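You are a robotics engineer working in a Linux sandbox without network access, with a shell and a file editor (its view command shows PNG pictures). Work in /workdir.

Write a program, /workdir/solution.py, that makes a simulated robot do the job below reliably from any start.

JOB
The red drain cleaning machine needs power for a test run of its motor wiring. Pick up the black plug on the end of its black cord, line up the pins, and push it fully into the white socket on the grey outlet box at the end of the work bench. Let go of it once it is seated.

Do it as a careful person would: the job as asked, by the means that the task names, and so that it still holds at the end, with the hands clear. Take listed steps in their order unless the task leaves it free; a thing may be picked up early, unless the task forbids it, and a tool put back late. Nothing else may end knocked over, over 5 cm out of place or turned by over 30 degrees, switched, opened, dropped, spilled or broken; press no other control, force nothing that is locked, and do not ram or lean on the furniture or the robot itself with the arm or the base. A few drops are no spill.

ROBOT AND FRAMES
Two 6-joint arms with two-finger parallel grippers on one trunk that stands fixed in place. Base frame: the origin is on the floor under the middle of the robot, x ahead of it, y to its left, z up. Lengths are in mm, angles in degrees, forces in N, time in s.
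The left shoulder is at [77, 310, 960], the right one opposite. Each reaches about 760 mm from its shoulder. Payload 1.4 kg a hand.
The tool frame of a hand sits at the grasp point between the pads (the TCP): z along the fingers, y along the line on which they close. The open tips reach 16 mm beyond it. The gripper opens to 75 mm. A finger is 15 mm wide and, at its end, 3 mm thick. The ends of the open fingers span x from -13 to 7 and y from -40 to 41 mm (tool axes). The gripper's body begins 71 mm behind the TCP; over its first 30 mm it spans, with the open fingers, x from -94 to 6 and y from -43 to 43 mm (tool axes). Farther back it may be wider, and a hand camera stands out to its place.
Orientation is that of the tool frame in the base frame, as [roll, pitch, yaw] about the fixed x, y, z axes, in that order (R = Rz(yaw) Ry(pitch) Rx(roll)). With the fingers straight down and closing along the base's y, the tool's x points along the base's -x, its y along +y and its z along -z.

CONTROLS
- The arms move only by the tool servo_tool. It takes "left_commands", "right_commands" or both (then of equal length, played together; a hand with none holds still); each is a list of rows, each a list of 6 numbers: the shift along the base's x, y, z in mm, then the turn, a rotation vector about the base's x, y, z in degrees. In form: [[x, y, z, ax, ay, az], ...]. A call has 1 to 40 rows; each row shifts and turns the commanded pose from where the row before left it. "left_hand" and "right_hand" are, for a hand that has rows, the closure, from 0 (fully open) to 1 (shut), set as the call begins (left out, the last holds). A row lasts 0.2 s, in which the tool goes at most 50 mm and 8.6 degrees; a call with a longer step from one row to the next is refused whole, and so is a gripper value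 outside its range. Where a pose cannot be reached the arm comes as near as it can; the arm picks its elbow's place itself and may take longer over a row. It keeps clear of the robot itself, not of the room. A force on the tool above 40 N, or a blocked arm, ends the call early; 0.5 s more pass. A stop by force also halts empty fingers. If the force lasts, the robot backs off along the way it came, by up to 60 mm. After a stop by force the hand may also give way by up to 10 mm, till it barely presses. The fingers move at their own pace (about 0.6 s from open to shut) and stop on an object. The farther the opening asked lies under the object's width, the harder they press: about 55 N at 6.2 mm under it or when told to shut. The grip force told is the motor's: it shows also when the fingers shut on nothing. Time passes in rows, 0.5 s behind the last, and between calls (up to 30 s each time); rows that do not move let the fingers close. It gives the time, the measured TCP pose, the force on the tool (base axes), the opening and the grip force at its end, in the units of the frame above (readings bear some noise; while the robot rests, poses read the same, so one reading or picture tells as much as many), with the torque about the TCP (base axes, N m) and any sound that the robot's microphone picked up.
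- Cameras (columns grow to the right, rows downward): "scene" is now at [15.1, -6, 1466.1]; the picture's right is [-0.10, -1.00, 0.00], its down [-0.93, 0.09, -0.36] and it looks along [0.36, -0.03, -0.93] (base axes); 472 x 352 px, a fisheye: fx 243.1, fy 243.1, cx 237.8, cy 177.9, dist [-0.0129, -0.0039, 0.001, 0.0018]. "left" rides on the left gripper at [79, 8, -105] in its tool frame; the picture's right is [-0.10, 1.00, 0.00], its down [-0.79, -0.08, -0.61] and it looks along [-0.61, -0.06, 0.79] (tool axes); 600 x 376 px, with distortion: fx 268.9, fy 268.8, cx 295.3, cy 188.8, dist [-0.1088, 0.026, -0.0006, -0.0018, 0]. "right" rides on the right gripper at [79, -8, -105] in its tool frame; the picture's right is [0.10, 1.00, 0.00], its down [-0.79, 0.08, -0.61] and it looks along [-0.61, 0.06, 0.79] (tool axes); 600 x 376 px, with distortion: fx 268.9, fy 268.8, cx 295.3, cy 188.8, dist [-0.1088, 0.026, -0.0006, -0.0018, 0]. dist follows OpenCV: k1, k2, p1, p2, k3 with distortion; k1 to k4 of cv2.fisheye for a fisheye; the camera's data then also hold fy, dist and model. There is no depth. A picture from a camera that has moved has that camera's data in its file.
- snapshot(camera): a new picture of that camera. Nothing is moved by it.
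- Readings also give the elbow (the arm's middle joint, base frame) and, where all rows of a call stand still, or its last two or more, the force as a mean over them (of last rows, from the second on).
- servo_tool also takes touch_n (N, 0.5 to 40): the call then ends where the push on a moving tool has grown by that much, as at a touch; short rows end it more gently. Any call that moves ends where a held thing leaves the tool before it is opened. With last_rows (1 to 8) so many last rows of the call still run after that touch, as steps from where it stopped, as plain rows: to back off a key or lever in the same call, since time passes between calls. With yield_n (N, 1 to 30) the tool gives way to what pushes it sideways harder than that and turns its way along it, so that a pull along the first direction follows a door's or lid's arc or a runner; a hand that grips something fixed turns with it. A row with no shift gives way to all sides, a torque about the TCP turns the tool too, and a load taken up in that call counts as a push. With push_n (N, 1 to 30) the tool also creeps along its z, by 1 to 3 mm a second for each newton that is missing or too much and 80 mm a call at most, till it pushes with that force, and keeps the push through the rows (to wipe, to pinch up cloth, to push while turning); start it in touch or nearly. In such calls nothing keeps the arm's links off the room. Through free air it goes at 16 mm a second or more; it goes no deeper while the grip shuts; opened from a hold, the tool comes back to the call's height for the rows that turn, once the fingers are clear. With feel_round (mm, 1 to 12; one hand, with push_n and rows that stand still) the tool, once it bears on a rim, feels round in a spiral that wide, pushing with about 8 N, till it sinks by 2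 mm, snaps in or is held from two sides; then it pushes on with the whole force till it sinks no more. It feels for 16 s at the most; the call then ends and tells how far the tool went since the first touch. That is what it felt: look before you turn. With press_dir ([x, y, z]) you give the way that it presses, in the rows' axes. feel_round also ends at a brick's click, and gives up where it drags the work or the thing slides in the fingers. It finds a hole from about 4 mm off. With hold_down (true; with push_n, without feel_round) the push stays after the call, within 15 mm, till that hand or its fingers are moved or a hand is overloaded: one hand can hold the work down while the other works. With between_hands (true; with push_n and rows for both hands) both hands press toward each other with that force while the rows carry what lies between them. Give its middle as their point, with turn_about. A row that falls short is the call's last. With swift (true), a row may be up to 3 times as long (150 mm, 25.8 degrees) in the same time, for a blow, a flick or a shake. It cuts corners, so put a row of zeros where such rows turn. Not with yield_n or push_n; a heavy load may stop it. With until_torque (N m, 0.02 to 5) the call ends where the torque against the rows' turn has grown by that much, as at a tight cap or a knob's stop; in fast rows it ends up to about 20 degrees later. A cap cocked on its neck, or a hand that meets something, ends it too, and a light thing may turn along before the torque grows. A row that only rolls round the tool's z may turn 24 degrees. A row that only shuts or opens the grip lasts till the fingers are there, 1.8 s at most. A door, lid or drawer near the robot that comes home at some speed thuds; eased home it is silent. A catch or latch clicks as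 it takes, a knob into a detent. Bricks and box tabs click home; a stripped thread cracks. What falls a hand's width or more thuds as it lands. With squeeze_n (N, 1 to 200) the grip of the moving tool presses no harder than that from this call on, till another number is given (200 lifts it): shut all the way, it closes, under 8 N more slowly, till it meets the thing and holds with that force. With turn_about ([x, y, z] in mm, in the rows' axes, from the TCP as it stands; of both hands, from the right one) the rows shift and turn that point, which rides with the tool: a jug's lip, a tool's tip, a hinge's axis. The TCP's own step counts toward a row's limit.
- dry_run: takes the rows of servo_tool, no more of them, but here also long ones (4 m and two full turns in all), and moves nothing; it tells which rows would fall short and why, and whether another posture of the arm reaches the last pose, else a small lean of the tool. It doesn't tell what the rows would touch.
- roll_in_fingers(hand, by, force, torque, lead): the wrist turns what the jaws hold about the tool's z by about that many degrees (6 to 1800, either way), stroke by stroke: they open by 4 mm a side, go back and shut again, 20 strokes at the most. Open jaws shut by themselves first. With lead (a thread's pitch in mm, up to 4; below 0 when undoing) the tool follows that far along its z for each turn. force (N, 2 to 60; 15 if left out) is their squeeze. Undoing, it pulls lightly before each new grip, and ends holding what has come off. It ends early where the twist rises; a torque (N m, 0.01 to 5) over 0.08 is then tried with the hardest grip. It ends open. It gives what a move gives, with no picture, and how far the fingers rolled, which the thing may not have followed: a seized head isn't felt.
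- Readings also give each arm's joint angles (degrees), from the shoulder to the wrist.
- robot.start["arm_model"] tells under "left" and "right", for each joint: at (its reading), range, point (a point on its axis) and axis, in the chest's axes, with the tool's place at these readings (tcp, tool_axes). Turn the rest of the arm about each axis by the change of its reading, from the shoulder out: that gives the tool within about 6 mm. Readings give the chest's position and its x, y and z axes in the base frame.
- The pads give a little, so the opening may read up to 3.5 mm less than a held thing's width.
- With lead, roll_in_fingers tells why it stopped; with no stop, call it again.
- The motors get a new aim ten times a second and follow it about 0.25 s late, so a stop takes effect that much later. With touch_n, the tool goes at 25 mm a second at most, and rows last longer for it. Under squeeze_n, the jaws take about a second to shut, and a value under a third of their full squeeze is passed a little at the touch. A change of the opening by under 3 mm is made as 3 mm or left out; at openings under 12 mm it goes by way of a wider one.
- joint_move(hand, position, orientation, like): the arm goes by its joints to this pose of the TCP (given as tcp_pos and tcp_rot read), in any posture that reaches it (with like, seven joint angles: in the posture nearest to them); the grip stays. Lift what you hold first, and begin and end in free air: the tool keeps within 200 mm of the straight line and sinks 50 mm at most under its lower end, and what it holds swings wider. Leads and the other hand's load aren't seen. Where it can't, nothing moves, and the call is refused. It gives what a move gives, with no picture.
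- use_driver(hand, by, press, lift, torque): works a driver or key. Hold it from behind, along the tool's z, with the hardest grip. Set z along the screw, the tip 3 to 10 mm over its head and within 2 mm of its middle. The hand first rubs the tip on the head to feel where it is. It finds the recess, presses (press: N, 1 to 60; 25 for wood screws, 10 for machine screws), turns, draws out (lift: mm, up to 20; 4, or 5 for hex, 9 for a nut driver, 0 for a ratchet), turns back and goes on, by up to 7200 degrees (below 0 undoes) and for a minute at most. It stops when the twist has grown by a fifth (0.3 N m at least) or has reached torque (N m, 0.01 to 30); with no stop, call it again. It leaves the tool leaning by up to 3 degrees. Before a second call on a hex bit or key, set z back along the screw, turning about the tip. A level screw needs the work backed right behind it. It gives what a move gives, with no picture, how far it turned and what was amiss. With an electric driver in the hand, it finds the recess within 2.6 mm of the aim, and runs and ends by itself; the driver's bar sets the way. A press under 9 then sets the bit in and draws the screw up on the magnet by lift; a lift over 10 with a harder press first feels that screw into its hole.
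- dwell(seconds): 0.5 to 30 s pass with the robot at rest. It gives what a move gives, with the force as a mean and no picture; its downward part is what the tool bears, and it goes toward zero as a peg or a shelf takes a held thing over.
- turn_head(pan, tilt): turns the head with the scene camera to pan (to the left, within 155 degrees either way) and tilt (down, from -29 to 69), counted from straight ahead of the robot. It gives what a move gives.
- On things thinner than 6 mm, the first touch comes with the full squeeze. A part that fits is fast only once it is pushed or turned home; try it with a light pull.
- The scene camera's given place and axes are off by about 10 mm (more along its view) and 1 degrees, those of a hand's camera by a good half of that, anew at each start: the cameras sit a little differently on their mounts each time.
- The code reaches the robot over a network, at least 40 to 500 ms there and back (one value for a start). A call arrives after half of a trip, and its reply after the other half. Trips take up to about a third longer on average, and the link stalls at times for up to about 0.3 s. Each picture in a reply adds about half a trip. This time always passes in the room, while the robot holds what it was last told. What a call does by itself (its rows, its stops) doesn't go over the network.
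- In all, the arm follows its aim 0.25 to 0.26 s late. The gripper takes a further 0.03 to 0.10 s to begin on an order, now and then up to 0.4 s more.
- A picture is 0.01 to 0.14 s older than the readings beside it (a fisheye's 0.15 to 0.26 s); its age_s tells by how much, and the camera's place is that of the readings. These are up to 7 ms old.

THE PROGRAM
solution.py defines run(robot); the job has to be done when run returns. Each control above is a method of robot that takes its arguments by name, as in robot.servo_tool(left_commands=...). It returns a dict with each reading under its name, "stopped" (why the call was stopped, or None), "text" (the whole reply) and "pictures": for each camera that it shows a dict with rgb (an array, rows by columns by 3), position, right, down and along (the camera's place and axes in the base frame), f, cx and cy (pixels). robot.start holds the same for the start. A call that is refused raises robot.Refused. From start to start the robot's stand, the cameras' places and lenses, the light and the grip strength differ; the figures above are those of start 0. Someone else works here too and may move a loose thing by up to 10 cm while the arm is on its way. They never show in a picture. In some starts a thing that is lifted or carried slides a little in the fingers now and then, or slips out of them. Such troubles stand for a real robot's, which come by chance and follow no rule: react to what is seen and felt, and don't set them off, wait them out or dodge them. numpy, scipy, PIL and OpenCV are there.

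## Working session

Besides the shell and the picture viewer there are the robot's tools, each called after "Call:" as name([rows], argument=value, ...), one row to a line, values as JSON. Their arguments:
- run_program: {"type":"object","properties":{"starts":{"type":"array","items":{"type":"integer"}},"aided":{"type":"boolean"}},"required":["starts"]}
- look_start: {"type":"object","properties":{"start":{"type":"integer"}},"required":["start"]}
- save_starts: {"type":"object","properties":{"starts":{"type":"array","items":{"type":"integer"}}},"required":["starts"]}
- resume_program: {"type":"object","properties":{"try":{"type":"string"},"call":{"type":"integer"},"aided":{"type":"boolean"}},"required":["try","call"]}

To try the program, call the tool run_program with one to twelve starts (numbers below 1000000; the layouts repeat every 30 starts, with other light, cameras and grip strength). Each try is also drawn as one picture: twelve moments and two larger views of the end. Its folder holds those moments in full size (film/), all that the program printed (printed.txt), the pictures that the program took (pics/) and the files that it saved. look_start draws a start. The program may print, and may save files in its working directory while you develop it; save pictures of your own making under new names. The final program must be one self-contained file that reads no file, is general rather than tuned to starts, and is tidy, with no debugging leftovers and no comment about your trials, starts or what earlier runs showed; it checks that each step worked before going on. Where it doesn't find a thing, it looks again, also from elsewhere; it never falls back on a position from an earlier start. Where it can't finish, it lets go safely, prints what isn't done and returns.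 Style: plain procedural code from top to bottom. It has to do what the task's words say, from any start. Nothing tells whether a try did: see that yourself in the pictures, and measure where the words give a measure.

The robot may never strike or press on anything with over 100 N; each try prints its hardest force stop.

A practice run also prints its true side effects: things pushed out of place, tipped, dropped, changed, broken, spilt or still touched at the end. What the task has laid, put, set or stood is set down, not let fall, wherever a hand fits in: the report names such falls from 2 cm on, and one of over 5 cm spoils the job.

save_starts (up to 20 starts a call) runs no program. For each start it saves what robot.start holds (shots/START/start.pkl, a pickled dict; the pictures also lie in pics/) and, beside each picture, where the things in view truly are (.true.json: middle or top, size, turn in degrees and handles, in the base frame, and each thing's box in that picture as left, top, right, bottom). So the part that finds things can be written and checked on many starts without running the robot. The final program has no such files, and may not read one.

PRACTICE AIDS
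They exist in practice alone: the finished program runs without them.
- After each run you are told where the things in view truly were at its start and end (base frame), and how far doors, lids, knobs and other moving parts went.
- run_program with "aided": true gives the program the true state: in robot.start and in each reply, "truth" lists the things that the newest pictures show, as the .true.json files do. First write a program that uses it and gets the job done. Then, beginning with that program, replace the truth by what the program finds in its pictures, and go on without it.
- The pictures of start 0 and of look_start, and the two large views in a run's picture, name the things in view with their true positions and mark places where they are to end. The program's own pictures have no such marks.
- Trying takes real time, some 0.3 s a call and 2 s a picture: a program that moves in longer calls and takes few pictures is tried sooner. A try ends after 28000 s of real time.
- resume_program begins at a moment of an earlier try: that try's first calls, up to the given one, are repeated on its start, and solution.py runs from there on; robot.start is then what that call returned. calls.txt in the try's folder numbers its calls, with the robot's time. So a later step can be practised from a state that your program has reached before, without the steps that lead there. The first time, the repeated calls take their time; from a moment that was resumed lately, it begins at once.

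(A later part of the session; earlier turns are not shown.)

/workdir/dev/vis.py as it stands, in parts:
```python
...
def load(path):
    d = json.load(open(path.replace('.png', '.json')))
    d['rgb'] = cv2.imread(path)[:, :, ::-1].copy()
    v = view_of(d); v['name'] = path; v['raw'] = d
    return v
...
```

```bash
cd /workdir; cat src/h_socket.py src/z_run.py
```

```text
# ---------------------------------------------------------------- plugging in
# Each arm is a little off from its readings, so `site` keeps the outlet's pose as each camera sees it,
# and under 'held' the plug's pose in the left tool's frame. A wrist's turn is read far worse than
# its shifts, so shifts go along the outlet's axes as the head saw them.

# Where the right hand looks at the socket from the side: place, turn, lean and roll.
SIDE_VIEWS = (([35, -110, -70], -10, 45, -15), ([45, -100, -80], -14, 45, -15), ([35, -105, -60], -4, 47, -20))
# The way to the outlet: the plug's place and turn, and the right hand, which leads the cord behind the box.
CARRY = ((([-155, 90, -180], [0, 30, 0]), ([-105, -50, -245], 5, 92)),
         (([-100, 50, -175], [0, 15, 0]), ([-30, -100, -240], 0, 88)),
         (([0, 60, -120], [0, 0, 0]), ([10, -140, -160], 10, 75)),
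         (([0, 60, -65], [-8, 0, 0]), ([10, -140, -155], 10, 75)))
BEHIND_BOX = (([0, 10, -55], [0, 0, 0]), ([25, -145, -65], -4, 47, -12))
LAY_DOWN = (([20, -120, -60], 0, 45, -15), ([0, -122, 25], 5, 45, -10))         # the right hand, with the cord
PUSH = (2, 4, 7, 10, 13, 16, 19, 21, 21, 21, 18, 15, 12, 9, 6, 3, 0, 0)         # N, row by row
AIMS = ((1, 0), (1, 0), (2.8, 0), (1, 2), (1, -2), (-1, 0))     # mm beside the socket's middle, push by push
TWIST = (0, 0, 1.3)     # degrees by which the aim leads the plug
PIN_LENGTH = 18.


def outlet_for_right(site):
    return site['right'][0], site['scene'][1]


def holding_at(site, place, turn=(0, 0, 0)):
    """The left tool's pose that brings the plug's face to a place by the outlet."""
    origin, axes = site['left']
    return chain((origin + site['scene'][1] @ place, axes @ turned(turn)), inverse(site['held']))


def held_plug(state, site):
    return chain(tool_pose(state, 'left'), site['held'])


def plug_by_outlet(state, site):
    face, axes = held_plug(state, site)
    return (face - site['left'][0]) @ site['scene'][1], site['left'][1].T @ axes


def note_plug(state, site, plug):
    """Takes it as known that the held plug now has this pose by the outlet."""
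    face, axes = held_plug(state, site)
    site['left'] = (face - site['scene'][1] @ plug[0], axes @ plug[1].T)


def carry_plug(state, site, stages):
    """Moves both hands through the stages. False as soon as the left hand has lost the plug or is stopped."""
    for left, right in stages:
        goals = {'left': holding_at(site, *left), 'right': pose_by(outlet_for_right(site), *right)}
        if not any(holds_plug(state) and move(state, step=15, **goals) for _ in range(2)):
            return False
    peek(state, 'carried')  # dev
    return holds_plug(state)


def find_outlet(view, guess, window, spread):
    """The outlet's pose near a guess, or None. A poor find is tried again from where it lies."""
    seen = guess
    for ranges in ((0.94, 1, 1.06), (0.8, 0.87, 0.94, 1, 1.06, 1.13, 1.2), (0.94, 1, 1.06)):
        seen, share = locate(view, OUTLET, (seen[0], guess[1]), spread, window, (-4, 0, 4), ranges)
        say('  box', share, placed(inverse(guess), seen[0]), turn_of(guess[1].T @ seen[1]))
        if share > 0.53:
            return seen
    return None


def outlet_from_front(state, site, view, window, spread):
    """Finds the outlet in a view of the left camera and notes where it lies. Its pose in that view, or None."""
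    plug = held_plug(state, site)
    seen = find_outlet(view, chain(plug, inverse(plug_by_outlet(state, site))), window, spread)
    if seen:
        note_plug(state, site, chain(inverse(seen), plug))
    return seen


def look_from_front(state, site, freedom):
    """Corrects by the left camera where plug and outlet lie. True if both were seen.

    This camera is poor at leans toward itself: `freedom` (0 to 1) is how much say it has in those.
    """
    view, tool, lean = take_view(state, 'left'), tool_pose(state, 'left'), 0.1 + 2 * freedom
    held = plug_in_hand(view, tool, site['held'], [3, lean, 6, lean, 3, lean / 2]) or plug_in_hand(view, tool, site['held'])
    if held is None:
        return False
    site['held'] = held
    view['screens'] += [(piece, chain(tool, held)) for piece in PLUG[:2]]
    return outlet_from_front(state, site, view, int(10 + 40 * freedom), [6, 10, 6, lean, 2, lean]) is not None


def look_from_side(state, site, freedom):
    """Corrects by the right camera how the plug leans and how far the socket is from the left hand. True if seen."""
    plug = plug_by_outlet(state, site)
    view = take_view(state, 'right')
    own = view['screens']
    view['screens'] = own + [(piece, chain(site['right'], plug)) for piece in PLUG[:2]]
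    outlet = find_outlet(view, site['right'], 50, [15, 15, 15, 4, 4, 4])
    if outlet is None:
        return False
    site['right'], guess = outlet, chain(outlet, plug)
    view['screens'] = own + [(finger, chain(guess, inverse(site['held']))) for finger in fingers(opening(state, 'left'))]
    shape = PLUG_AGAINST_LIGHT if plug[0][2] < -PIN_LENGTH else PLUG[:3]
    seen, share = locate(view, shape, guess, [0.3, 8, 2, 0.1 + 3 * freedom, 0.2, 0.2], 24 + int(16 * freedom))
    say('  side', share, plug[0], turn_of(plug[1]), '->', chain(inverse(outlet), seen)[0], turn_of(outlet[1].T @ seen[1]))
    sayplug('')
    if share < 0.5:
        return False
    lean = guess[1].T @ seen[1]
    site['held'] = chain(site['held'], (GRIP[0] - lean @ GRIP[0], lean))
    note_plug(state, site, chain(inverse(outlet), seen))
    return True


def lined_up(state, site, aim, within):
    plug = plug_by_outlet(state, site)
    return np.linalg.norm(plug[0][:2] - aim) < within and np.linalg.norm(turn_of(plug[1])[:2]) < 2 * within


def line_up(state, site, aim):
    """Lowers the pins into their holes in steps. False if it wasn't seen to be in line at each."""
    for height, freedom, within in ((50, 1, 8), (36, 0.4, 2.5), (7, 0, 1.5)):
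        for _ in range(4):
            if not holds_plug(state):
                return False
            steer(state, 'left', holding_at(site, [*aim, -height], TWIST), 0.5 + height / 50, 3, step=9)
            if ((freedom == 0 or look_from_front(state, site, freedom))
                    and look_from_side(state, site, freedom) and lined_up(state, site, aim, within)):
                break
        else:
            return False
    return True


def push_home(state, site, aim):
    """Sets the plug on the socket, pushes straight down and pulls lightly. True if it snapped in and stays."""
    state['heard'] = ''
    steer(state, 'left', holding_at(site, [*aim, -1], TWIST), within=0.6, tries=2, step=5)
    tell(state, 'down')
    if not lined_up(state, site, aim, 3):
        return False
    follow(state, {'left': [loaded(state, 'left', state['aim']['left'], -force * UP) for force in PUSH]})
    tell(state, 'pushed')
    if 'snap' not in state['heard']:
        return False
    rest, height = state['aim']['left'], tool_pose(state, 'left')[0][2]
    move(state, step=10, rest=2, left=loaded(state, 'left', rest, 3.5 * UP))
    tell(state, 'pulled')
    fast = holds_plug(state) and tool_pose(state, 'left')[0][2] < height + 8
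    return fast and move(state, step=10, left=rest)


def seat_plug(state, site):
    """Lines the plug up and pushes it home, with other aims and side views if it won't go. True if it is fast."""
    if outlet_from_front(state, site, take_view(state, 'left'), 70, [15, 15, 15, 4, 4, 4]):
        site['right'] = shifted(site['scene'], (site['left'][0] - site['scene'][0]) * [1, 1, 0])
    carry_plug(state, site, [BEHIND_BOX])
    for aim, side_view in zip(AIMS, 2 * SIDE_VIEWS):
        if not holds_plug(state):
            return False
        move(state, step=10, left=holding_at(site, [0, 0, -50]), right=pose_by(outlet_for_right(site), *side_view))
        if line_up(state, site, aim) and push_home(state, site, aim):
            return True
    return False


def let_go_of_plug(state):
    """Opens the left hand and draws it straight back."""
    set_opening(state, 'left', 60)
    move(state, step=12, left=shifted(backed(state['aim']['left'], 60), 20 * UP))


def sits_in_socket(state, site):
    """Looks with the open left hand, from several places if need be, whether the plug stands flush on the socket."""
    for distance, height in ((60, 25), (70, 50), (100, 35)):
        move(state, step=12, left=backed(holding_at(site, [0, 0, -height]), distance))
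        view = take_view(state, 'left')
        own, seated = view['screens'], chain(held_plug(state, site), inverse(plug_by_outlet(state, site)))
        view['screens'] = own + [(piece, seated) for piece in PLUG[:2]]
        seated = outlet_from_front(state, site, view, 30, [6, 3, 6, 1, 2, 1])
        if seated:
            view['screens'] = own
            plug, share = locate(view, PLUG[:3], seated, [4, 0.5, 4, 0.5, 4, 0.5], 12)
            say('sits', share, placed(inverse(seated), plug[0]), apart(plug, seated)[1])
            x, y, depth = placed(inverse(seated), plug[0])
            if share > 0.4 and np.hypot(x, y) < 3 and -2.5 < depth < 6 and apart(plug, seated)[1] < 5:
                return True
    return False


# ---------------------------------------------------------------- the job

def park(state):
    move(state, widths={hand: 75 for hand in HANDS}, **PARKED)


def get_ready(state):
    """Parks the hands and measures their cameras, against another background if need be."""
    park(state)
    for hand in HANDS:
        for azimuth, lean in ((0, 35), (-30 * SIDE[hand], 0), (30 * SIDE[hand], 25)):
            if find_mount(state, hand):
                break
            move(state, **{hand: (PARKED[hand][0], leaning(azimuth, lean))})
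        else:
            state['mount'][hand] = (np.zeros(3), np.eye(3))


def take_back(state, site, taken):
    """Leaves the outlet, and lets the plug hang from the right hand again or else sets it on the bench."""
    if holds_plug(state):
        move(state, step=10, left=shifted(tool_pose(state, 'left'), 40 * UP))
    if carry_plug(state, site, CARRY[::-1]):
        move(state, step=15, **taken)
        if not holds_cord(state):
            move(state, step=12, left=holding_at(site, [-140, 70, 15]))
            touch_down(state, 'left', 3)
        let_go_of_plug(state)
    else:
        let_go_of_plug(state)
        move(state, left=PARKED['left'])
        height = tool_pose(state, 'right')[0][2] - site['right'][0][2]
        lead_cord(state, outlet_for_right(site), [right for _, right in CARRY[::-1] if -right[0][2] > height + 20] + [HANG[-1]])


def plug_in(state, outlet):
    """Takes the hanging plug and seats it, starting over while the right hand has the cord. True once it is in."""
    for _ in range(4):
        if not holds_cord(state):
            return False
        held = take_plug(state, outlet)
        if held is None:
            let_go_of_plug(state)
            continue
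        site, taken = {'scene': outlet, 'left': outlet, 'right': outlet, 'held': held}, dict(state['aim'])
        if carry_plug(state, site, CARRY) and seat_plug(state, site):
            let_go_of_plug(state)
            if sits_in_socket(state, site):
                lead_cord(state, outlet_for_right(site), LAY_DOWN)
                let_go_of_cord(state)
                return sits_in_socket(state, site)
        say('take back', opening(state, 'left'), opening(state, 'right'))
        take_back(state, site, taken)
    return False


def do_job(state):
    """What is left undone, or None."""
    get_ready(state)
    undone = None
    for _ in range(5):
        park(state)
        outlet, cord = survey(state)
        if outlet is None or cord is None:
            undone = 'the outlet or the cord was not found'
            continue
        grip = pick_up_cord(state, cord)
        if grip is None:
            undone = 'the cord could not be picked up'
        elif lead_cord(state, outlet, HANG) and plug_in(state, outlet):
            return None
        else:
            undone = 'the plug could not be seated'
            move(state, left=PARKED['left'])
            if lead_cord(state, outlet, HANG[:1]):
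                move(state, step=15, right=raised(grip, 170))
                move(state, step=10, right=shifted(grip, 8 * UP))
        say(undone, opening(state, 'left'), opening(state, 'right'))
        sayplug('')
        let_go_of_cord(state)
    return undone


def run(robot):
    robot = Spy(robot); SPY.append(robot)  # dev
    state = begin(robot)
    undone = do_job(state)
    park(state)
    take_view(state, 'scene'); sayplug('end'); save(state)  # dev
    print('The plug is seated in the socket.' if undone is None else f'The plug is not in the socket: {undone}.')
```

```bash
cd /workdir; cat src/f_cord.py src/g_plug.py
```

```text
# ---------------------------------------------------------------- picking up the cord

PARKED = {'left': (np.array([340., 400., 1020.]), leaning(0, 15)),
          'right': (np.array([300., -400., 1020.]), leaning(0, 15))}
HOLD = 340.             # mm along the cord from the plug to where the right hand holds it
PAD = 14.               # mm from the TCP to the part of the fingertips that takes the cord


def survey(state):
    """Looks over the bench with the head, turning it until both the outlet and the cord were seen."""
    outlet = cord = None
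    for pan, tilt in ((0, 52), (15, 45), (-15, 58), (30, 58), (-30, 45)):
        state['robot'].turn_head(pan=pan, tilt=tilt)
        view = take_view(state, 'scene')
        outlet = outlet or outlet_from_above(view)
        cord = cord_from_above(view, BENCH_GUESS) if cord is None else cord
        if outlet and cord is not None:
            break
    return outlet, cord


def plug_aside(view, cord):
    """How far the plug, on any of its sides, truly lies from the start of the cord; None if it isn't seen."""
    pins, middle = unit(cord[0] - cord[6]), cord[0] + 8 * UP
    for roll in (0, 180, 90, -90):
        axes = frame(pins, np.cross(pins, UP)) @ turned([0, 0, roll])
        plug = (middle + 17 * pins, axes)
        for window in (90, 40, 20):
            plug, share = locate(view, PLUG, (plug[0], axes), [20, 20, 20, 5, 10, 5], window, (-5, 0, 5),
                                 (0.85, 0.92, 1, 1.08, 1.15))
            say('bench plug', roll, window, share, placed(plug, [0, 0, -17]) - middle)
            if share > 0.65:
                return placed(plug, [0, 0, -17]) - middle
    return None


def grip_on_cord(hand, cord, wanted, leeway):
    """The best reachable grip within `leeway` of `wanted` mm along the cord, with the plug's side ahead; or None."""
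    options = []
    for index in range(int((wanted - leeway) / STRIDE), int((wanted + leeway) / STRIDE) + 1):
        along = azimuth_of(cord[index - 6] - cord[index + 6])
        for skew in (0, -10, 10, -20, 20):
            for lean in (36, 40, 30, 44):
                R = leaning(along + skew, lean)
                pose = (cord[index] - PAD * R[:, 2], R)
                if min(margin(hand, shifted(pose, height * UP)) for height in (-15, 60)) > 5:
                    options.append((abs(index * STRIDE - wanted) / 10 + abs(skew) / 10 + abs(lean - 37) / 6, index, pose))
    return min(options, key=lambda option: option[0], default=(0, 0, None))[1:]


def cord_aside(view, cord, index, across):
    """How far along `across` the cord truly lies from its point `index`; None if it isn't there."""
    shifts = np.arange(-60., 61.)
    red = sampled(view['rgb'][..., 0], pixels_of(view, cord[index - 1:index + 3] + shifts[:, None, None] * across))
    red = ndimage.gaussian_filter1d(red, 1.5, axis=0)
    contrast = 1 - red[11:-11] / (np.minimum(red[:-22], red[22:]) + 5)
    contrast = ndimage.gaussian_filter1d(ndimage.maximum_filter1d(contrast, 7, axis=0).mean(axis=1), 1.5)
    best = np.argmax(contrast - np.abs(shifts[11:-11]) / 200)
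    say('aside', shifts[11 + best], contrast[best])
    return shifts[11 + best] if contrast[best] > 0.3 else None


def holds_cord(state):
    return 5 < opening(state, 'right') < 11


def raised(grip, height):
    """A pose over a grip on the bench, drawn back a little."""
    return shifted(grip, height * (UP - 0.3 * grip[1][:, 2] * [1, 1, 0]))


def pick_up_cord(state, cord):
    """Takes the cord from the bench with the right hand. The pose in which it took it, or None."""
    index, grip = grip_on_cord('right', cord, HOLD, 40)
    if grip is None:
        return None
    above = shifted(grip, 60 * UP)
    if not (move(state, right=raised(grip, 160), widths={'right': 45}, rest=0)
            and move(state, right=above) and steer(state, 'right', above, within=5, tries=1)):
        return None

    shift, height = plug_aside(take_view(state, 'right'), cord), 25.
    if shift is None:
        shift, height = np.zeros(3), 45.
    sayplug('')
    near = shifted(grip, shift + height * UP)
    if not (move(state, step=15, right=near) and steer(state, 'right', near, within=2, tries=2)):
        return None
    for _ in range(3):
        aside = cord_aside(take_view(state, 'right'), cord + shift, index, grip[1][:, 1])
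        if aside is None:
            return None
        shift = shift + aside * grip[1][:, 1]
        if not steer(state, 'right', shifted(grip, shift + height * UP), within=3, tries=2):
            return None
        if abs(aside) < 15:
            break

    if not touch_down(state, 'right', 6):
        return None
    press_down(state, 'right', 6, 6, right_hand=1.)
    say('cord', opening(state, 'right'))
    sayplug('')
    if not holds_cord(state):
        return None
    grip = tool_pose(state, 'right')
    move(state, step=15, right=raised(grip, 170))
    settle(state, 'right')
    return grip if holds_cord(state) else None


def let_go_of_cord(state):
    """Opens the right hand and lifts it away."""
    set_opening(state, 'right', 35)
    aim = state['aim']['right']
    if aim[0][2] < BENCH_GUESS + 150:
        move(state, step=15, right=shifted(aim, 70 * UP - 50 * aim[1][:, 2]))


# ---------------------------------------------------------------- taking the plug
# Places are given in frames like the outlet's: x to the bench's end, y away from the buttons, z down.

GRIP_LEAN = 64.         # degrees between the left fingers and the pins: clear of both the cord and the bench
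GRIP = (np.array([0., 0., -21.]), turned([GRIP_LEAN, 0, 0]) @ turned([0, 0, 90]))    # the left tool in the plug's frame
HANG = (([-120, 80, -250], 10, 70), ([-85, 80, -285], 20, 105))     # the right hand's way to where the plug hangs free


def pose_by(origin, place, turn, lean, roll=0.):
    """A tool pose at a place in a frame, leaning `turn` degrees to the left of its negative x."""
    return placed(origin, place), leaning(azimuth_of(-origin[1][:, 0]) + turn, lean) @ turned([0, 0, roll])


def backed(pose, distance):
    return shifted(pose, -distance * pose[1][:, 2])


def holds_plug(state):
    return 26 < opening(state, 'left') < 32


def lead_cord(state, outlet, stages):
    """Moves the right hand through the stages. False as soon as it has lost the cord."""
    for stage in stages:
        if holds_cord(state):
            move(state, step=15, right=pose_by(outlet, *stage))
    return holds_cord(state)


def twisted_plug(view, guess, twists):
    """The plug's pose near a guess, tried at several twists about its cord, and the share of its outline that fits."""
    finds = [locate(view, PLUG, nudged(guess, np.array([0, 0, 0, 0, 0, twist])), [12, 20, 12, 3, 6, 6], 30,
                    (-4, 4), (0.9, 0.96, 1.02, 1.08, 1.15)) for twist in twists]
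    return max(zip(finds, twists), key=lambda pair: pair[0][1] - abs(pair[1]) / 500)[0]


def find_hanging_plug(state):
    """Looks for the hanging plug with the left hand, from several places if need be. Its pose, or None."""
    tool = tool_pose(state, 'right')
    arch = (tool[0], frame(-UP, -tool[1][:, 2]))
    guess = chain(arch, (np.array([-95., -25., 70.]), turned([0, 0, 8]) @ turned([0, 40, 0])))
    for place, lean in (([-110, 150, 70], 68), ([-110, 140, 130], 78), ([-110, 200, 50], 55)):
        move(state, left=pose_by(arch, place, -95, lean), widths={'left': 66}, rest=2)
        view = take_view(state, 'left')
        plug, share = locate(view, PLUG, guess, [60, 50, 60, 15, 30, 6], 130, range(-40, 41, 10), (0.8, 0.9, 1, 1.15))
        if share > 0.4:
            plug, share = twisted_plug(view, plug, range(-45, 46, 15))
        say('hanging', share, placed(inverse(arch), plug[0]), turn_of(arch[1].T @ plug[1]), margin('left', chain(plug, GRIP)))
        if share > 0.55:
            return plug
    return None


def offer_plug(state, outlet):
    """Has the right hand bring the hanging plug to where the left one can take it. Its pose, or None."""
    for _ in range(3):
        plug = find_hanging_plug(state)
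        if plug is None:
            return None
        short = max(8 - margin('left', chain(plug, GRIP)), 0)
        low = max(outlet[0][2] + 130 - plug[0][2], 0)
        if short == 0 and low == 0:
            return plug
        nearer = unit((shoulder('left') - plug[0]) * [1, 1, 0]) * min(2 * short + 15, 60) * (short > 0)
        move(state, step=12, right=shifted(state['aim']['right'], nearer + UP * min(low + 20, 60) * (low > 0)))
    return None


def plug_in_hand(view, tool, guess, spread=(3, 6, 6, 8, 3, 3)):
    """The plug's pose in the left tool's frame; None if it isn't seen there in a grip that will do."""
    plug, share = locate(view, PLUG, chain(tool, guess), spread, 20, ranges=(0.95, 1, 1.05))
    held = chain(inverse(tool), plug)
    distance, angle = apart(inverse(held), GRIP)
    tips = placed(inverse(held), [7.6, 0, 15.5])[2]
    say('held', share, inverse(held)[0] - GRIP[0], turn_of(chain(GRIP, held)[1]), tips)
    return held if share > 0.45 and distance < 12 and angle < 15 and tips < -1 else None


def take_plug(state, outlet):
    """Closes the left hand on the hanging plug's sides. The plug's pose in the tool's frame, or None."""
    plug = offer_plug(state, outlet)
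    if plug is None:
        return None
    for distance in (90, 40, 12, 0):
        goal = backed(chain(plug, GRIP), distance)
        if not (margin('left', goal) > 1 and move(state, step=20, left=goal)
                and steer(state, 'left', goal, within=1 + distance / 10, tries=3)):
            return None
        if distance:
            plug, share = twisted_plug(take_view(state, 'left'), plug, (-12, 0, 12))
            say('approach', distance, share, placed(inverse(outlet), plug[0]), turn_of(outlet[1].T @ plug[1]))
            sayplug('')
            if share < 0.45:
                return None
    set_opening(state, 'left', 0)
    sayplug(opening(state, 'left'))
    peek(state, 'taken')  # dev
    if not holds_plug(state):
        return None
    return plug_in_hand(take_view(state, 'left'), tool_pose(state, 'left'), inverse(GRIP))
```

```bash
cd /workdir; cat dev/e23.py; cat dev/m33.py; cat dev/mk.sh; cat dev/aid.py; ls runs | tail -30
```

```text
def run(robot):
    PLAN.clear()
    robot = Spy(robot); SPY.append(robot)
    state = begin(robot); rest = state['aim']['left']; B = frame(-UP, heading(225)); base = tool_pose(state, 'left'); q0 = joints_for('left', base)[0]
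    print('q', np.round(q0, 1))
    last = 0
    for f in (0, 3, 6, 9, 12, 15, 18, 21):
        path = [loaded(state, 'left', rest, -x * UP) for x in ((last + f) / 2, f, f, f)]; last = f
        follow(state, {'left': path}); r = state['reading']
        q = joints_for('left', tool_pose(state, 'left'))[0]; S = slopes_at('left', q)
        tau = -(np.degrees(S[:3].T @ r['left_wrist_force'] / 1000) + S[3:].T @ r['left_wrist_torque'])
        lead = joints_for('left', path[-1])[0] - q
        print(f, np.round(lead[1:4], 1), 'tau', np.round(tau[1:4], 1), 'dp', np.round(B.T @ (tool_pose(state, 'left')[0] - base[0]), 1), 'F', np.round(B.T @ r['left_wrist_force'], 1), r.get('heard') or '', (r['stopped'] or '')[:45])
        if r['stopped']: break
import pickle,numpy as np,glob,re,sys
src=''.join(open('/workdir/src/'+n).read() for n in ('a_head.py','b_arm.py')); exec(src)
np.set_printoptions(suppress=True,linewidth=200,precision=1)
B=frame(-UP,heading(225)); out=[]
for d in sorted(sum([glob.glob('/workdir/runs/%s*'%p) for p in sys.argv[1:]],[])):
    st,kw,LOG=pickle.load(open(d+'/state.pkl','rb'))
    for m in re.finditer(r'#(\d+) pushed',open(d+'/log.txt').read()):
        i=int(m.group(1))-1; n,k,r=LOG[i]; p=LOG[i-1][2]
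        q=p['left_joint angles']; c=np.cumsum(np.array(k['left_commands']),axis=0); j=np.linalg.norm(c[:,:3],axis=1).argmax(); c=c[j]
        R=Rotation.from_euler('xyz',p['left_tcp_rot'],degrees=True).as_matrix()
        dp=B.T@(np.array(r['left_tcp_pos'])-p['left_tcp_pos'])
        out.append((np.linalg.norm(c[:3]),'%s lead %.0f ang %.0f lean %.0f J2 %.0f dp %s %s %s'%(d.split('/')[-1].replace('_start',':'),np.linalg.norm(c[:3]),np.linalg.norm(c[3:]),np.degrees(np.arccos(-R[2,2])),q[1],str(dp).replace('  ',' '),'' if r.get('heard') else 'NOSNAP',(r['stopped'] or '')[11:17])))
out.sort()
for k,(a,l) in enumerate(out):
    if a>232 or 'NOSNAP' in l or 'row' in l or k%8==0 or float(l.split('lean ')[1].split()[0])>71: print(l)
print(len(out))
#!/bin/sh
cd /workdir; cat src/[a-y]_*.py dev/aid.py > solution.py
if [ -n "$2" ]; then python3 dev/emb.py $2 >> solution.py; fi
cat dev/$1.py >> solution.py
import pickle
TRUTH = {}
LOG = []
def note(rep):
    for t in rep.get('truth', []) or []: TRUTH[t['name']] = t
class Spy:
    def __init__(s, robot): s.r = robot; s.start = robot.start; s.Refused = robot.Refused; s.n = 0; note(robot.start)
    def __getattr__(s, name):
        def call(**kw):
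            rep = getattr(s.r, name)(**kw); s.n += 1; note(rep); s.last = rep
            LOG.append((name, kw, {k: v for k, v in rep.items() if k != 'pictures'}))
            return rep
        return call
def show(state, tag, hand, goal=None):
    r = state['reading']; p = tool_pose(state, hand); goal = goal or state['aim'][hand]
    print('#%d' % state['robot'].n, tag, hand, np.round(p[0], 1), 'err', np.round(p[0]-goal[0], 1), np.round(turn_of(p[1]@goal[1].T), 1), 'm', round(margin(hand, goal)), r['stopped'], 'F', r[hand+'_wrist_force'], 'o', r[hand+'_opening'])
def vec(p): return '%s %s' % (np.round(p[0], 1), np.round(turn_of(p[1]), 1))
def sayplug(tag):
    t = TRUTH['machine plug']; print('    plug', tag, t['centre'], t['yaw'], t['tilt'])
def grip_in_plug(theta, back=20., side=0.):
    s, c = np.sin(np.radians(theta)), np.cos(np.radians(theta))
    return np.array([0, side, -back]), frame([0, -s, c], np.array([0, c, s]))
def save(state, name='state.pkl', **kw):
    pickle.dump(({k: v for k, v in state.items() if k != 'robot'}, kw, LOG), open(name, 'wb'))
np.set_printoptions(suppress=True, linewidth=200)
SPY = []
def say(*a):
    f = lambda x: str(np.round(x, 1).tolist()).replace(' ', '') if isinstance(x, np.ndarray) else '%.2f' % x if isinstance(x, (float, np.floating)) else str(x)
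    line = '#%d ' % (SPY[0].n if SPY else 0) + ' '.join(map(f, a))
    open('log.txt', 'a').write(line + '\n')
def sayplug(tag):
    if 'machine plug' not in TRUTH or 'bench outlet' not in TRUTH: return
    t = TRUTH['machine plug']; d = np.array(t['centre']) - TRUTH['bench outlet']['centre'] - [0, 0, 28]
    say('    TRUE', tag, frame(-UP, heading(225)).T @ d, t['yaw'], t['tilt'])
def tell(st, tag, hand='left'):
    B = frame(-UP, heading(225)); r = st['reading']; t = r['text']
    say(tag, 'pos', B.T @ tool_pose(st, hand)[0], 'F', B.T @ r[hand + '_wrist_force'], r['stopped'], [l for l in t.split('\n') if 'heard' in l or 'went' in l]); sayplug('')
def tell(st, tag, hand='left'):
    B = frame(-UP, heading(225)); r = st['reading']; t = r['text']; p = tool_pose(st, hand)
    say(tag, 'pos', B.T @ p[0], 'rot', turn_of(B.T @ p[1] @ GRIP[1].T), 'F', B.T @ r[hand + '_wrist_force'], r['stopped'] or '', [l for l in t.split('\n') if 'heard' in l or 'went' in l] or ''); sayplug('')
def peek(state, tag):
    state['robot'].snapshot(camera='scene')
    for name, t in TRUTH.items():
        if 'dish' in name: say('    dish', tag, t['centre'], t['yaw'], t.get('tilt'))
import os, re, inspect
PLAN = {}
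def start_number():
    m = re.search(r'start(\d+)', os.getcwd()); return int(m.group(1)) if m else -1
def maybe_fumble(spy, name, kw):
    plan = PLAN.get(start_number())
    if name != 'servo_tool' or not plan: return
    where, nth, hand = plan[0][:3]
    if where not in [f.function for f in inspect.stack()]: return
    spy.seen = getattr(spy, 'seen', 0) + 1
    if spy.seen < nth: return
    plan.pop(0); spy.seen = 0
    say('FUMBLE', where, nth, hand)
    spy.r.servo_tool(**{hand + '_commands': [[0] * 6] * 6, hand + '_hand': 0.2})
    spy.r.servo_tool(**{hand + '_commands': [[0] * 6] * 4, hand + '_hand': 1.})
_get = Spy.__getattr__
def _fumbling(s, name):
    if name == 'seen': raise AttributeError(name)
    call = _get(s, name)
    def wrapped(**kw):
        maybe_fumble(s, name, kw)
        return call(**kw)
    return wrapped
Spy.__getattr__ = _fumbling
PLAN.update({200: [('carry_plug', 2, 'left')], 201: [('carry_plug', 4, 'left')], 202: [('line_up', 5, 'left')],
             203: [('lead_cord', 1, 'right')], 204: [('lead_cord', 2, 'right')], 205: [('carry_plug', 2, 'right')],
             206: [('take_plug', 3, 'right')], 207: [('line_up', 2, 'right')]})
OFFSETS = {210: [(70, 70)], 211: [(-70, 70)], 212: [(70, -70)], 213: [(-70, -70)], 214: [(0, -50)], 215: [(45, 0)]}
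_survey = survey
def survey(state):
    outlet, cord = _survey(state)
    plan = OFFSETS.get(start_number())
    if plan and cord is not None:
        cord = cord + [*plan.pop(0), 0]; say('FUMBLE offset')
    return outlet, cord
PLAN.update({216: [('seat_plug', 1, 'left')], 217: [('push_home', 1, 'left')], 218: [('line_up', 7, 'left')],
             219: [('carry_plug', 3, 'left'), ('take_back', 2, 'right')]})
042_start118
042_start119
042_start120
042_start121
042_start122
042_start123
043_start112
043_start121
043_start124
043_start125
043_start126
043_start127
043_start128
043_start27
043_start36
043_start42
044_start210
044_start211
044_start212
044_start213
044_start214
044_start215
044_start216
044_start217
044_start218
044_start219
045_start214
046_start214
047_start112
048_start124
```

```bash
cd /workdir; python3 dev/m33.py 2>&1 | tail -80
```

```text
0
```

```bash
cd /workdir; python3 dev/m33.py 038 039 041 042 043 044 2>&1 | tail -60; python3 - <<'E'
import pickle
st,kw,LOG=pickle.load(open('/workdir/runs/044_start214/state.pkl','rb'))
for i,(n,k,r) in enumerate(LOG):
    if r.get('stopped'): print(i+1,n,r['text'][:700]); print('--')
E
```

```text
044:215 lead 220 ang 38 lean 64 J2 44 dp [0.1 0.5 0.9]  
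039:43 lead 229 ang 40 lean 72 J2 43 dp [ 0.1 -0.  1.4]  
044:211 lead 229 ang 40 lean 73 J2 42 dp [-0.3 0.  1.3]  
043:127 lead 232 ang 38 lean 62 J2 56 dp [ 0.4 -0.2 1.7]  
041:201 lead 234 ang 39 lean 66 J2 52 dp [0.1 0.3 1.4]  
039:41 lead 236 ang 39 lean 65 J2 53 dp [0.1 0.1 1.1]  
041:110 lead 237 ang 40 lean 67 J2 52 dp [ 0.4 -0.4 1.8]  
042:113 lead 237 ang 40 lean 67 J2 50 dp [0.1 0.6 1.5]  
041:203 lead 237 ang 40 lean 67 J2 50 dp [ 1.6 -0.7 0.1]  
042:112 lead 238 ang 40 lean 66 J2 52 dp [ 0.1 -0.2 1.9]  
042:118 lead 238 ang 39 lean 66 J2 53 dp [0.1 0.4 1.1]  
043:36 lead 238 ang 39 lean 65 J2 52 dp [0.1 0.6 1.3]  
038:33 lead 238 ang 39 lean 65 J2 54 dp [-0.2 0.4 2.1]  
044:212 lead 239 ang 40 lean 67 J2 50 dp [0.2 0.8 1.1]  
044:216 lead 240 ang 40 lean 66 J2 52 dp [ 0.1 -0.6 1.6]  
043:126 lead 240 ang 40 lean 67 J2 53 dp [0.1 0.6 1.6]  
038:28 lead 240 ang 40 lean 67 J2 52 dp [0.4 0.1 1.6]  
042:117 lead 240 ang 40 lean 67 J2 51 dp [ 1.1 -0.  1.1]  
042:116 lead 240 ang 40 lean 68 J2 52 dp [ 0.6 -0.1 1.7]  
041:207 lead 240 ang 40 lean 68 J2 51 dp [ 0.1 -0.4 1.9]  
038:15 lead 241 ang 40 lean 68 J2 51 dp [ 0.7 -0.  1.1]  
039:44 lead 241 ang 40 lean 68 J2 52 dp [0.2 0.1 1.3]  
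038:25 lead 241 ang 40 lean 67 J2 53 dp [-0. -0.7 1.3]  
038:32 lead 241 ang 40 lean 69 J2 50 dp [ 0.1 -0.1 1. ]  
042:114 lead 241 ang 40 lean 68 J2 54 dp [-0.4 0.5 1.6]  
039:36 lead 242 ang 40 lean 68 J2 53 dp [ 0.1 -0.5 1.9]  
042:119 lead 242 ang 40 lean 69 J2 52 dp [-0.2 0.5 1.3]  
038:26 lead 242 ang 40 lean 68 J2 52 dp [-0.  0.6 1.5]  
041:205 lead 242 ang 40 lean 68 J2 52 dp [0.1 0.2 2.6]  
043:112 lead 242 ang 40 lean 69 J2 52 dp [ 0.3 -0.3 1.3]  
038:27 lead 242 ang 40 lean 68 J2 50 dp [ 0.2 -0.8 1.6]  
038:27 lead 243 ang 40 lean 66 J2 53 dp [-0.4 -1.1 -0.1]  
041:200 lead 243 ang 40 lean 70 J2 53 dp [0.5 0.4 1.5]  
041:206 lead 243 ang 41 lean 70 J2 51 dp [0.5 0.2 1.3]  
039:27 lead 244 ang 41 lean 69 J2 51 dp [0.4 0.3 1.3]  
041:202 lead 244 ang 41 lean 71 J2 52 dp [-0.1 -0.7 2.1]  
042:115 lead 245 ang 41 lean 71 J2 53 dp [ 0.5 -0.4 1.3]  
043:27 lead 245 ang 41 lean 70 J2 51 dp [0. 0. 1.2]  
039:37 lead 248 ang 41 lean 71 J2 56 dp [-0.1 0.  2. ]  
038:36 lead 250 ang 42 lean 75 J2 54 dp [-0.1 0.1 -0.1] NOSNAP 
039:40 lead 251 ang 42 lean 77 J2 50 dp [ 0.1 -0.1 2. ]  
043:124 lead 252 ang 40 lean 64 J2 65 dp [-1.2 0.2 2.7]  row 11
038:36 lead 253 ang 42 lean 76 J2 55 dp [-0.6 -0.1 1.3]  
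044:210 lead 255 ang 41 lean 66 J2 62 dp [-1.3 0.5 2. ]  row 11
038:34 lead 256 ang 40 lean 65 J2 65 dp [-1.9 -0.1 2.6]  row 10
043:128 lead 258 ang 41 lean 69 J2 60 dp [ 0.7 -0.1 1.5]  
043:42 lead 259 ang 42 lean 70 J2 61 dp [-0.1 0.4 1.3]  
039:38 lead 260 ang 42 lean 70 J2 60 dp [-0.2 0.5 0.8]  
039:42 lead 262 ang 42 lean 72 J2 60 dp [0.2 0.2 0.9]  
038:30 lead 263 ang 42 lean 72 J2 62 dp [ 0.1 -0.2 1.1]  
044:214 lead 265 ang 42 lean 70 J2 64 dp [-4.  2.  2.9] NOSNAP row 11
042:120 lead 269 ang 43 lean 75 J2 62 dp [-0.3 0.4 1.7]  
044:214 lead 270 ang 43 lean 74 J2 64 dp [-0.6 -0.2 2.9]  row 8 
044:214 lead 272 ang 43 lean 74 J2 64 dp [-0.7 0.1 1.8] NOSNAP row 9 
044:214 lead 275 ang 43 lean 75 J2 65 dp [-1.1 0.6 0.9] NOSNAP row 9 
044:214 lead 277 ang 43 lean 77 J2 64 dp [-4.5 1.8 3.6] NOSNAP row 10
66
66 servo_tool clock: 92.3
left_tcp_pos: [590.7, -136.9, 827.0]
left_tcp_rot: [175.5, 72.8, 132.7]
left_wrist_force: [-7.7, 6.3, 2.7]
left_wrist_torque: [-0.23, 0.08, 0.01]
left_opening: 29.3
left_finger_force: 52.8
left_joint angles: [38.7, 64.2, 0.0, 71.8, -28.9, 86.2, -2.6]
left_elbow: [261.0, 138.9, 1074.9]
right_tcp_pos: [655.3, -247.5, 898.4]
right_tcp_rot: [-161.9, 44.2, -120.9]
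right_wrist_force: [-1.5, -1.3, -0.9]
right_wrist_torque: [0.05, -0.16, 0.04]
right_opening: 8.2
right_finger_force: 52.0
right_joint angles: [1.3, 46.9, 0.0, 66.7, 24.3, 66.7, -41.3]
right_elbow: [273.1, -295.2, 1140.9]
left joints allow a turn about the tool's z of: [110.0, -120.0]
chest position: [0.3, 0.0, 960.0]
chest a
--
88 servo_tool clock: 116.8
left_tcp_pos: [590.2, -140.5, 827.9]
left_tcp_rot: [176.5, 74.9, 131.6]
left_wrist_force: [-12.1, 10.8, 10.2]
left_wrist_torque: [0.45, 0.71, 0.04]
left_opening: 29.3
left_finger_force: 51.4
left_joint angles: [38.4, 64.8, 0.0, 72.4, -32.0, 83.9, -2.6]
left_elbow: [263.0, 139.0, 1071.9]
right_tcp_pos: [637.5, -249.7, 897.2]
right_tcp_rot: [-161.1, 43.2, -125.0]
right_wrist_force: [0.0, -1.5, -0.2]
right_wrist_torque: [0.13, -0.08, 0.07]
right_opening: 7.9
right_finger_force: 52.2
right_joint angles: [2.2, 41.5, 0.0, 76.4, 18.7, 71.4, -37.7]
right_elbow: [254.9, -291.9, 1158.0]
left joints allow a turn about the tool's z of: [110.0, -120.0]
chest position: [0.3, -0.1, 960.0]
ches
--
109 servo_tool clock: 139.8
left_tcp_pos: [590.4, -140.8, 828.9]
left_tcp_rot: [177.1, 74.6, 131.9]
left_wrist_force: [-10.0, 8.0, 4.3]
left_wrist_torque: [-0.15, 0.01, 0.19]
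left_opening: 29.3
left_finger_force: 51.4
left_joint angles: [38.3, 64.8, 0.0, 72.0, -31.4, 83.5, -2.6]
left_elbow: [263.1, 139.0, 1072.0]
right_tcp_pos: [651.1, -251.7, 890.7]
right_tcp_rot: [-153.4, 43.9, -107.2]
right_wrist_force: [0.3, -0.9, 0.0]
right_wrist_torque: [0.09, -0.08, 0.06]
right_opening: 7.9
right_finger_force: 52.4
right_joint angles: [0.2, 44.4, 0.0, 74.7, 17.4, 62.8, -50.6]
right_elbow: [265.0, -298.9, 1149.0]
left joints allow a turn about the tool's z of: [110.0, -120.0]
chest position: [0.2, -0.1, 960.0]
chest 
--
131 servo_tool clock: 165.2
left_tcp_pos: [625.3, -146.8, 840.9]
left_tcp_rot: [-156.7, 79.1, 156.7]
left_wrist_force: [4.2, -1.8, 1.3]
left_wrist_torque: [0.38, 0.78, 0.15]
left_opening: 29.3
left_finger_force: 52.1
left_joint angles: [35.6, 71.7, 0.0, 59.5, -31.0, 78.8, 2.4]
left_elbow: [280.0, 142.0, 1043.1]
right_tcp_pos: [654.2, -255.4, 903.5]
right_tcp_rot: [-159.3, 43.9, -119.8]
right_wrist_force: [1.4, -1.4, -0.3]
right_wrist_torque: [0.09, -0.17, -0.02]
right_opening: 7.9
right_finger_force: 52.7
right_joint angles: [0.9, 45.1, 0.0, 69.3, 22.3, 67.8, -42.0]
right_elbow: [266.9, -297.1, 1147.1]
left joints allow a turn about the tool's z of: [110.0, -110.0]
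chest position: [-0.0, 0.0, 960.0]
chest 
--
161 servo_tool clock: 207.8
left_tcp_pos: [654.8, -168.7, 837.8]
left_tcp_rot: [-163.0, 75.2, 155.9]
left_wrist_force: [-0.4, 3.6, 0.7]
left_wrist_torque: [-0.36, -0.06, -0.02]
left_opening: 29.3
left_finger_force: 52.1
left_joint angles: [37.1, 90.8, 0.0, 16.8, -3.4, 85.6, 3.3]
left_elbow: [287.0, 129.2, 955.9]
right_tcp_pos: [651.3, -282.9, 898.7]
right_tcp_rot: [-151.8, 41.3, -109.6]
right_wrist_force: [0.3, -2.0, -0.8]
right_wrist_torque: [0.1, -0.08, -0.04]
right_opening: 7.9
right_finger_force: 51.6
right_joint angles: [-1.9, 43.2, 0.0, 74.5, 18.9, 65.8, -51.7]
right_elbow: [261.3, -307.0, 1152.1]
left joints allow a turn about the tool's z of: [120.0, -110.0]
chest position: [0.1, 0.0, 960.0]
chest 
--
316 servo_tool clock: 439.1
left_tcp_pos: [590.3, -136.7, 830.5]
left_tcp_rot: [177.2, 76.1, 132.9]
left_wrist_force: [-11.4, 10.8, 7.2]
left_wrist_torque: [0.21, 0.54, 0.07]
left_opening: 29.3
left_finger_force: 51.9
left_joint angles: [38.2, 64.2, 0.0, 74.4, -34.5, 84.2, -2.1]
left_elbow: [261.9, 141.0, 1074.8]
right_tcp_pos: [645.7, -243.6, 875.7]
right_tcp_rot: [-166.3, 43.0, -122.6]
right_wrist_force: [-1.7, -0.4, 0.6]
right_wrist_torque: [0.06, -0.08, 0.1]
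right_opening: 6.7
right_finger_force: 52.2
right_joint angles: [1.3, 48.6, 0.0, 67.1, 25.7, 65.3, -41.9]
right_elbow: [278.0, -294.9, 1134.1]
left joints allow a turn about the tool's z of: [110.0, -120.0]
chest position: [-0.1, 0.1, 960.0]
chest 
--
338 servo_tool clock: 464.7
left_tcp_pos: [588.3, -138.6, 827.5]
left_tcp_rot: [176.8, 73.4, 130.9]
left_wrist_force: [-12.6, 12.8, 3.9]
left_wrist_torque: [-0.38, -0.5, -0.12]
left_opening: 29.3
left_finger_force: 51.7
left_joint angles: [38.2, 64.2, 0.0, 72.2, -29.7, 82.7, -3.1]
left_elbow: [263.0, 140.9, 1075.1]
right_tcp_pos: [626.3, -252.2, 869.2]
right_tcp_rot: [-166.6, 40.9, -127.9]
right_wrist_force: [0.8, -1.2, -1.1]
right_wrist_torque: [0.16, -0.08, 0.12]
right_opening: 6.7
right_finger_force: 52.0
right_joint angles: [1.6, 44.1, 0.0, 76.1, 21.3, 69.9, -38.4]
right_elbow: [264.0, -294.0, 1149.8]
left joints allow a turn about the tool's z of: [110.0, -120.0]
chest position: [0.1, 0.0, 960.0]
ches
--
```

```bash
cd /workdir; python3 - <<'E'
import pickle,numpy as np
st,kw,LOG=pickle.load(open('/workdir/runs/044_start214/state.pkl','rb'))
for i,(n,k,r) in enumerate(LOG):
    if r.get('stopped'): print(i+1,n,len(k.get('left_commands',[])),r['stopped'][:400], r.get('heard')); print('--')
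E
grep -v 'box\|TRUE\|dish' runs/044_start214/log.txt | cut -c1-200 | awk -F'[# ]' '$2>=55 && $2<=175'
```

```text
66 servo_tool 18 stopped in row 11 (left hand): the arm was blocked; the commanded pose is now the measured one None
--
88 servo_tool 18 stopped in row 9 (left hand): the arm was blocked; the commanded pose is now the measured one None
--
109 servo_tool 18 stopped in row 9 (left hand): the arm was blocked; the commanded pose is now the measured one None
--
131 servo_tool 11 stopped in row 5 (left hand): the force on the tool passed its limit at 40 N (the readings are from after the stop); the commanded pose is now the measured one None
--
161 servo_tool 4 stopped in row 4 (left hand): the arm was blocked; the commanded pose is now the measured one None
--
316 servo_tool 18 stopped in row 10 (left hand): the arm was blocked (hand on something outside); the commanded pose is now the measured one None
--
338 servo_tool 18 stopped in row 8 (left hand): the force on the tool passed its limit at 43 N (the readings are from after the stop); the commanded pose is now the measured one snap
--
#58 held 0.91 [-0.8,-2.4,2.7] [-6.2,0.4,2.1] -5.92
#59   side 0.72 [2.2,-2.0,-35.9] [-1.7,0.2,1.6] -> [2.1,0.6,-36.3] [-1.8,0.3,1.6]
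#63   side 0.91 [0.2,1.1,-7.2] [0.1,-0.0,1.1] -> [0.2,-0.3,-9.7] [0.1,-0.0,1.1]
#65 down pos [-316.9,-516.5,-829.9] rot [6.3,-1.3,-0.6] F [-1.9,0.8,-2.3]  
#66 pushed pos [-320.9,-514.5,-827.0] rot [8.8,-1.5,-1.9] F [1.0,9.9,-2.7] stopped in row 11 (left hand): the arm was blocked; the commanded pose is now the measured one 
#71 held 0.82 [-0.7,-1.0,3.1] [-7.7,0.6,1.4] -5.84
#72   side 0.65 [1.9,-3.1,-48.9] [-1.3,0.3,1.3] -> [1.8,2.2,-48.5] [-2.8,0.2,1.3]
#76 held 0.87 [-0.7,-1.2,3.2] [-9.1,0.5,1.4] -5.98
#77   side 0.72 [0.8,-4.9,-38.9] [0.2,-0.5,0.3] -> [0.7,-0.7,-38.6] [-0.4,-0.5,0.3]
#81   side 0.90 [1.5,-0.9,-6.5] [0.3,0.1,1.6] -> [1.5,-2.0,-8.8] [0.3,0.1,1.6]
#85   side 0.98 [1.0,-1.0,-6.9] [0.4,0.1,1.5] -> [1.0,-0.9,-6.4] [0.4,0.1,1.5]
#87 down pos [-317.3,-516.8,-829.7] rot [9.9,-1.1,0.7] F [-1.5,2.9,-1.9]  
#88 pushed pos [-318.0,-516.7,-827.9] rot [10.9,-0.9,0.1] F [0.9,16.2,-10.2] stopped in row 9 (left hand): the arm was blocked; the commanded pose is now the measured one 
#93 held 0.79 [-0.8,-1.4,3.2] [-10.4,0.4,1.1] -6.27
#94   side 0.93 [4.6,-1.1,-47.3] [-0.8,0.0,1.7] -> [4.4,2.6,-46.3] [-1.1,0.0,1.7]
#97 held 0.81 [-0.7,-1.1,3.3] [-10.8,0.4,1.1] -6.27
#98   side 0.77 [3.3,-5.5,-38.1] [-0.4,0.1,0.9] -> [3.2,-0.3,-37.3] [-0.3,0.1,0.9]
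#102   side 0.89 [3.3,-1.1,-8.9] [0.2,-0.0,1.3] -> [3.3,-2.3,-10.5] [0.2,-0.0,1.3]
#106   side 0.87 [2.4,-0.3,-6.2] [0.2,0.4,1.5] -> [2.4,0.6,-6.3] [0.2,0.4,1.5]
#108 down pos [-316.8,-517.6,-829.8] rot [10.9,-1.1,0.8] F [-1.6,7.6,-1.3]  
#109 pushed pos [-317.9,-517.0,-828.9] rot [10.6,-0.7,0.4] F [1.4,12.7,-4.3] stopped in row 9 (left hand): the arm was blocked; the commanded pose is now the measured one 
#114 held 0.80 [-0.6,-1.2,3.7] [-11.1,0.2,0.9] -6.02
#115   side 0.73 [0.1,-0.3,-49.8] [0.2,-0.3,1.7] -> [-0.1,3.1,-49.2] [-0.3,-0.3,1.7]
#117 held 0.86 [-0.5,-1.6,3.1] [-11.2,0.1,0.9] -6.57
#118   side 0.71 [0.7,-2.8,-35.4] [-0.1,-0.0,0.9] -> [0.7,1.5,-35.3] [-0.4,-0.0,0.9]
#122   side 1.00 [0.3,-0.4,-3.9] [-0.1,0.4,1.4] -> [0.3,-1.2,-5.8] [-0.1,0.4,1.4]
#126   side 0.00 [-1.7,-19.3,-6.4] [1.4,1.7,1.4] -> [-3.0,-19.5,-8.4] [1.1,1.2,1.6]
#130   side 0.69 [4.5,-12.7,-21.0] [8.4,2.4,5.5] -> [4.5,-12.9,-21.7] [8.4,2.4,5.5]
#132   side 0.00 [-17.9,-31.6,-15.6] [4.5,5.0,1.5] -> [-17.9,-31.6,-15.6] [4.5,5.0,1.5]
#137 held 0.01 [-2.3,-1.2,11.8] [-11.6,0.4,0.9] -0.26
#137 held 0.01 [-2.3,-1.6,11.6] [-10.8,0.4,0.9] -0.36
#141 held 0.01 [-1.5,-0.8,6.1] [-11.7,0.8,0.8] -5.98
#141 held 0.01 [-1.6,0.4,6.7] [-11.4,0.9,0.8] -5.41
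#145 held 0.00 [-2.9,-1.1,9.8] [-11.7,-0.4,1.0] -2.32
#145 held 0.01 [-2.7,-1.1,10.8] [-11.4,-0.1,0.9] -1.32
#149 held 0.13 [-2.6,-1.2,11.8] [-11.5,0.7,1.0] -0.26
#149 held 0.21 [-3.2,-8.2,10.7] [1.9,0.7,1.6] 0.63
#154 held 0.03 [-2.3,-2.0,21.1] [-10.8,-0.5,0.9] 9.16
#154 held 0.02 [-2.2,-5.5,17.1] [-5.4,-0.4,0.9] 6.04
#158 held 0.13 [-2.0,-1.6,17.8] [-11.6,-1.0,0.9] 5.70
#158 held 0.13 [-2.1,-4.5,16.0] [-16.9,-1.0,0.8] 2.89
#162 held 0.01 [-6.2,-1.2,11.6] [-11.6,-1.6,1.0] -0.57
#162 held 0.01 [-6.2,-1.6,11.4] [-11.4,-1.6,0.7] -0.72
#166 held 0.01 [-2.7,-1.0,11.1] [-11.6,-0.4,0.9] -1.00
#166 held 0.01 [-2.7,-1.2,11.1] [-11.3,-0.3,0.9] -0.97
#166 take back 29.30 7.90
```

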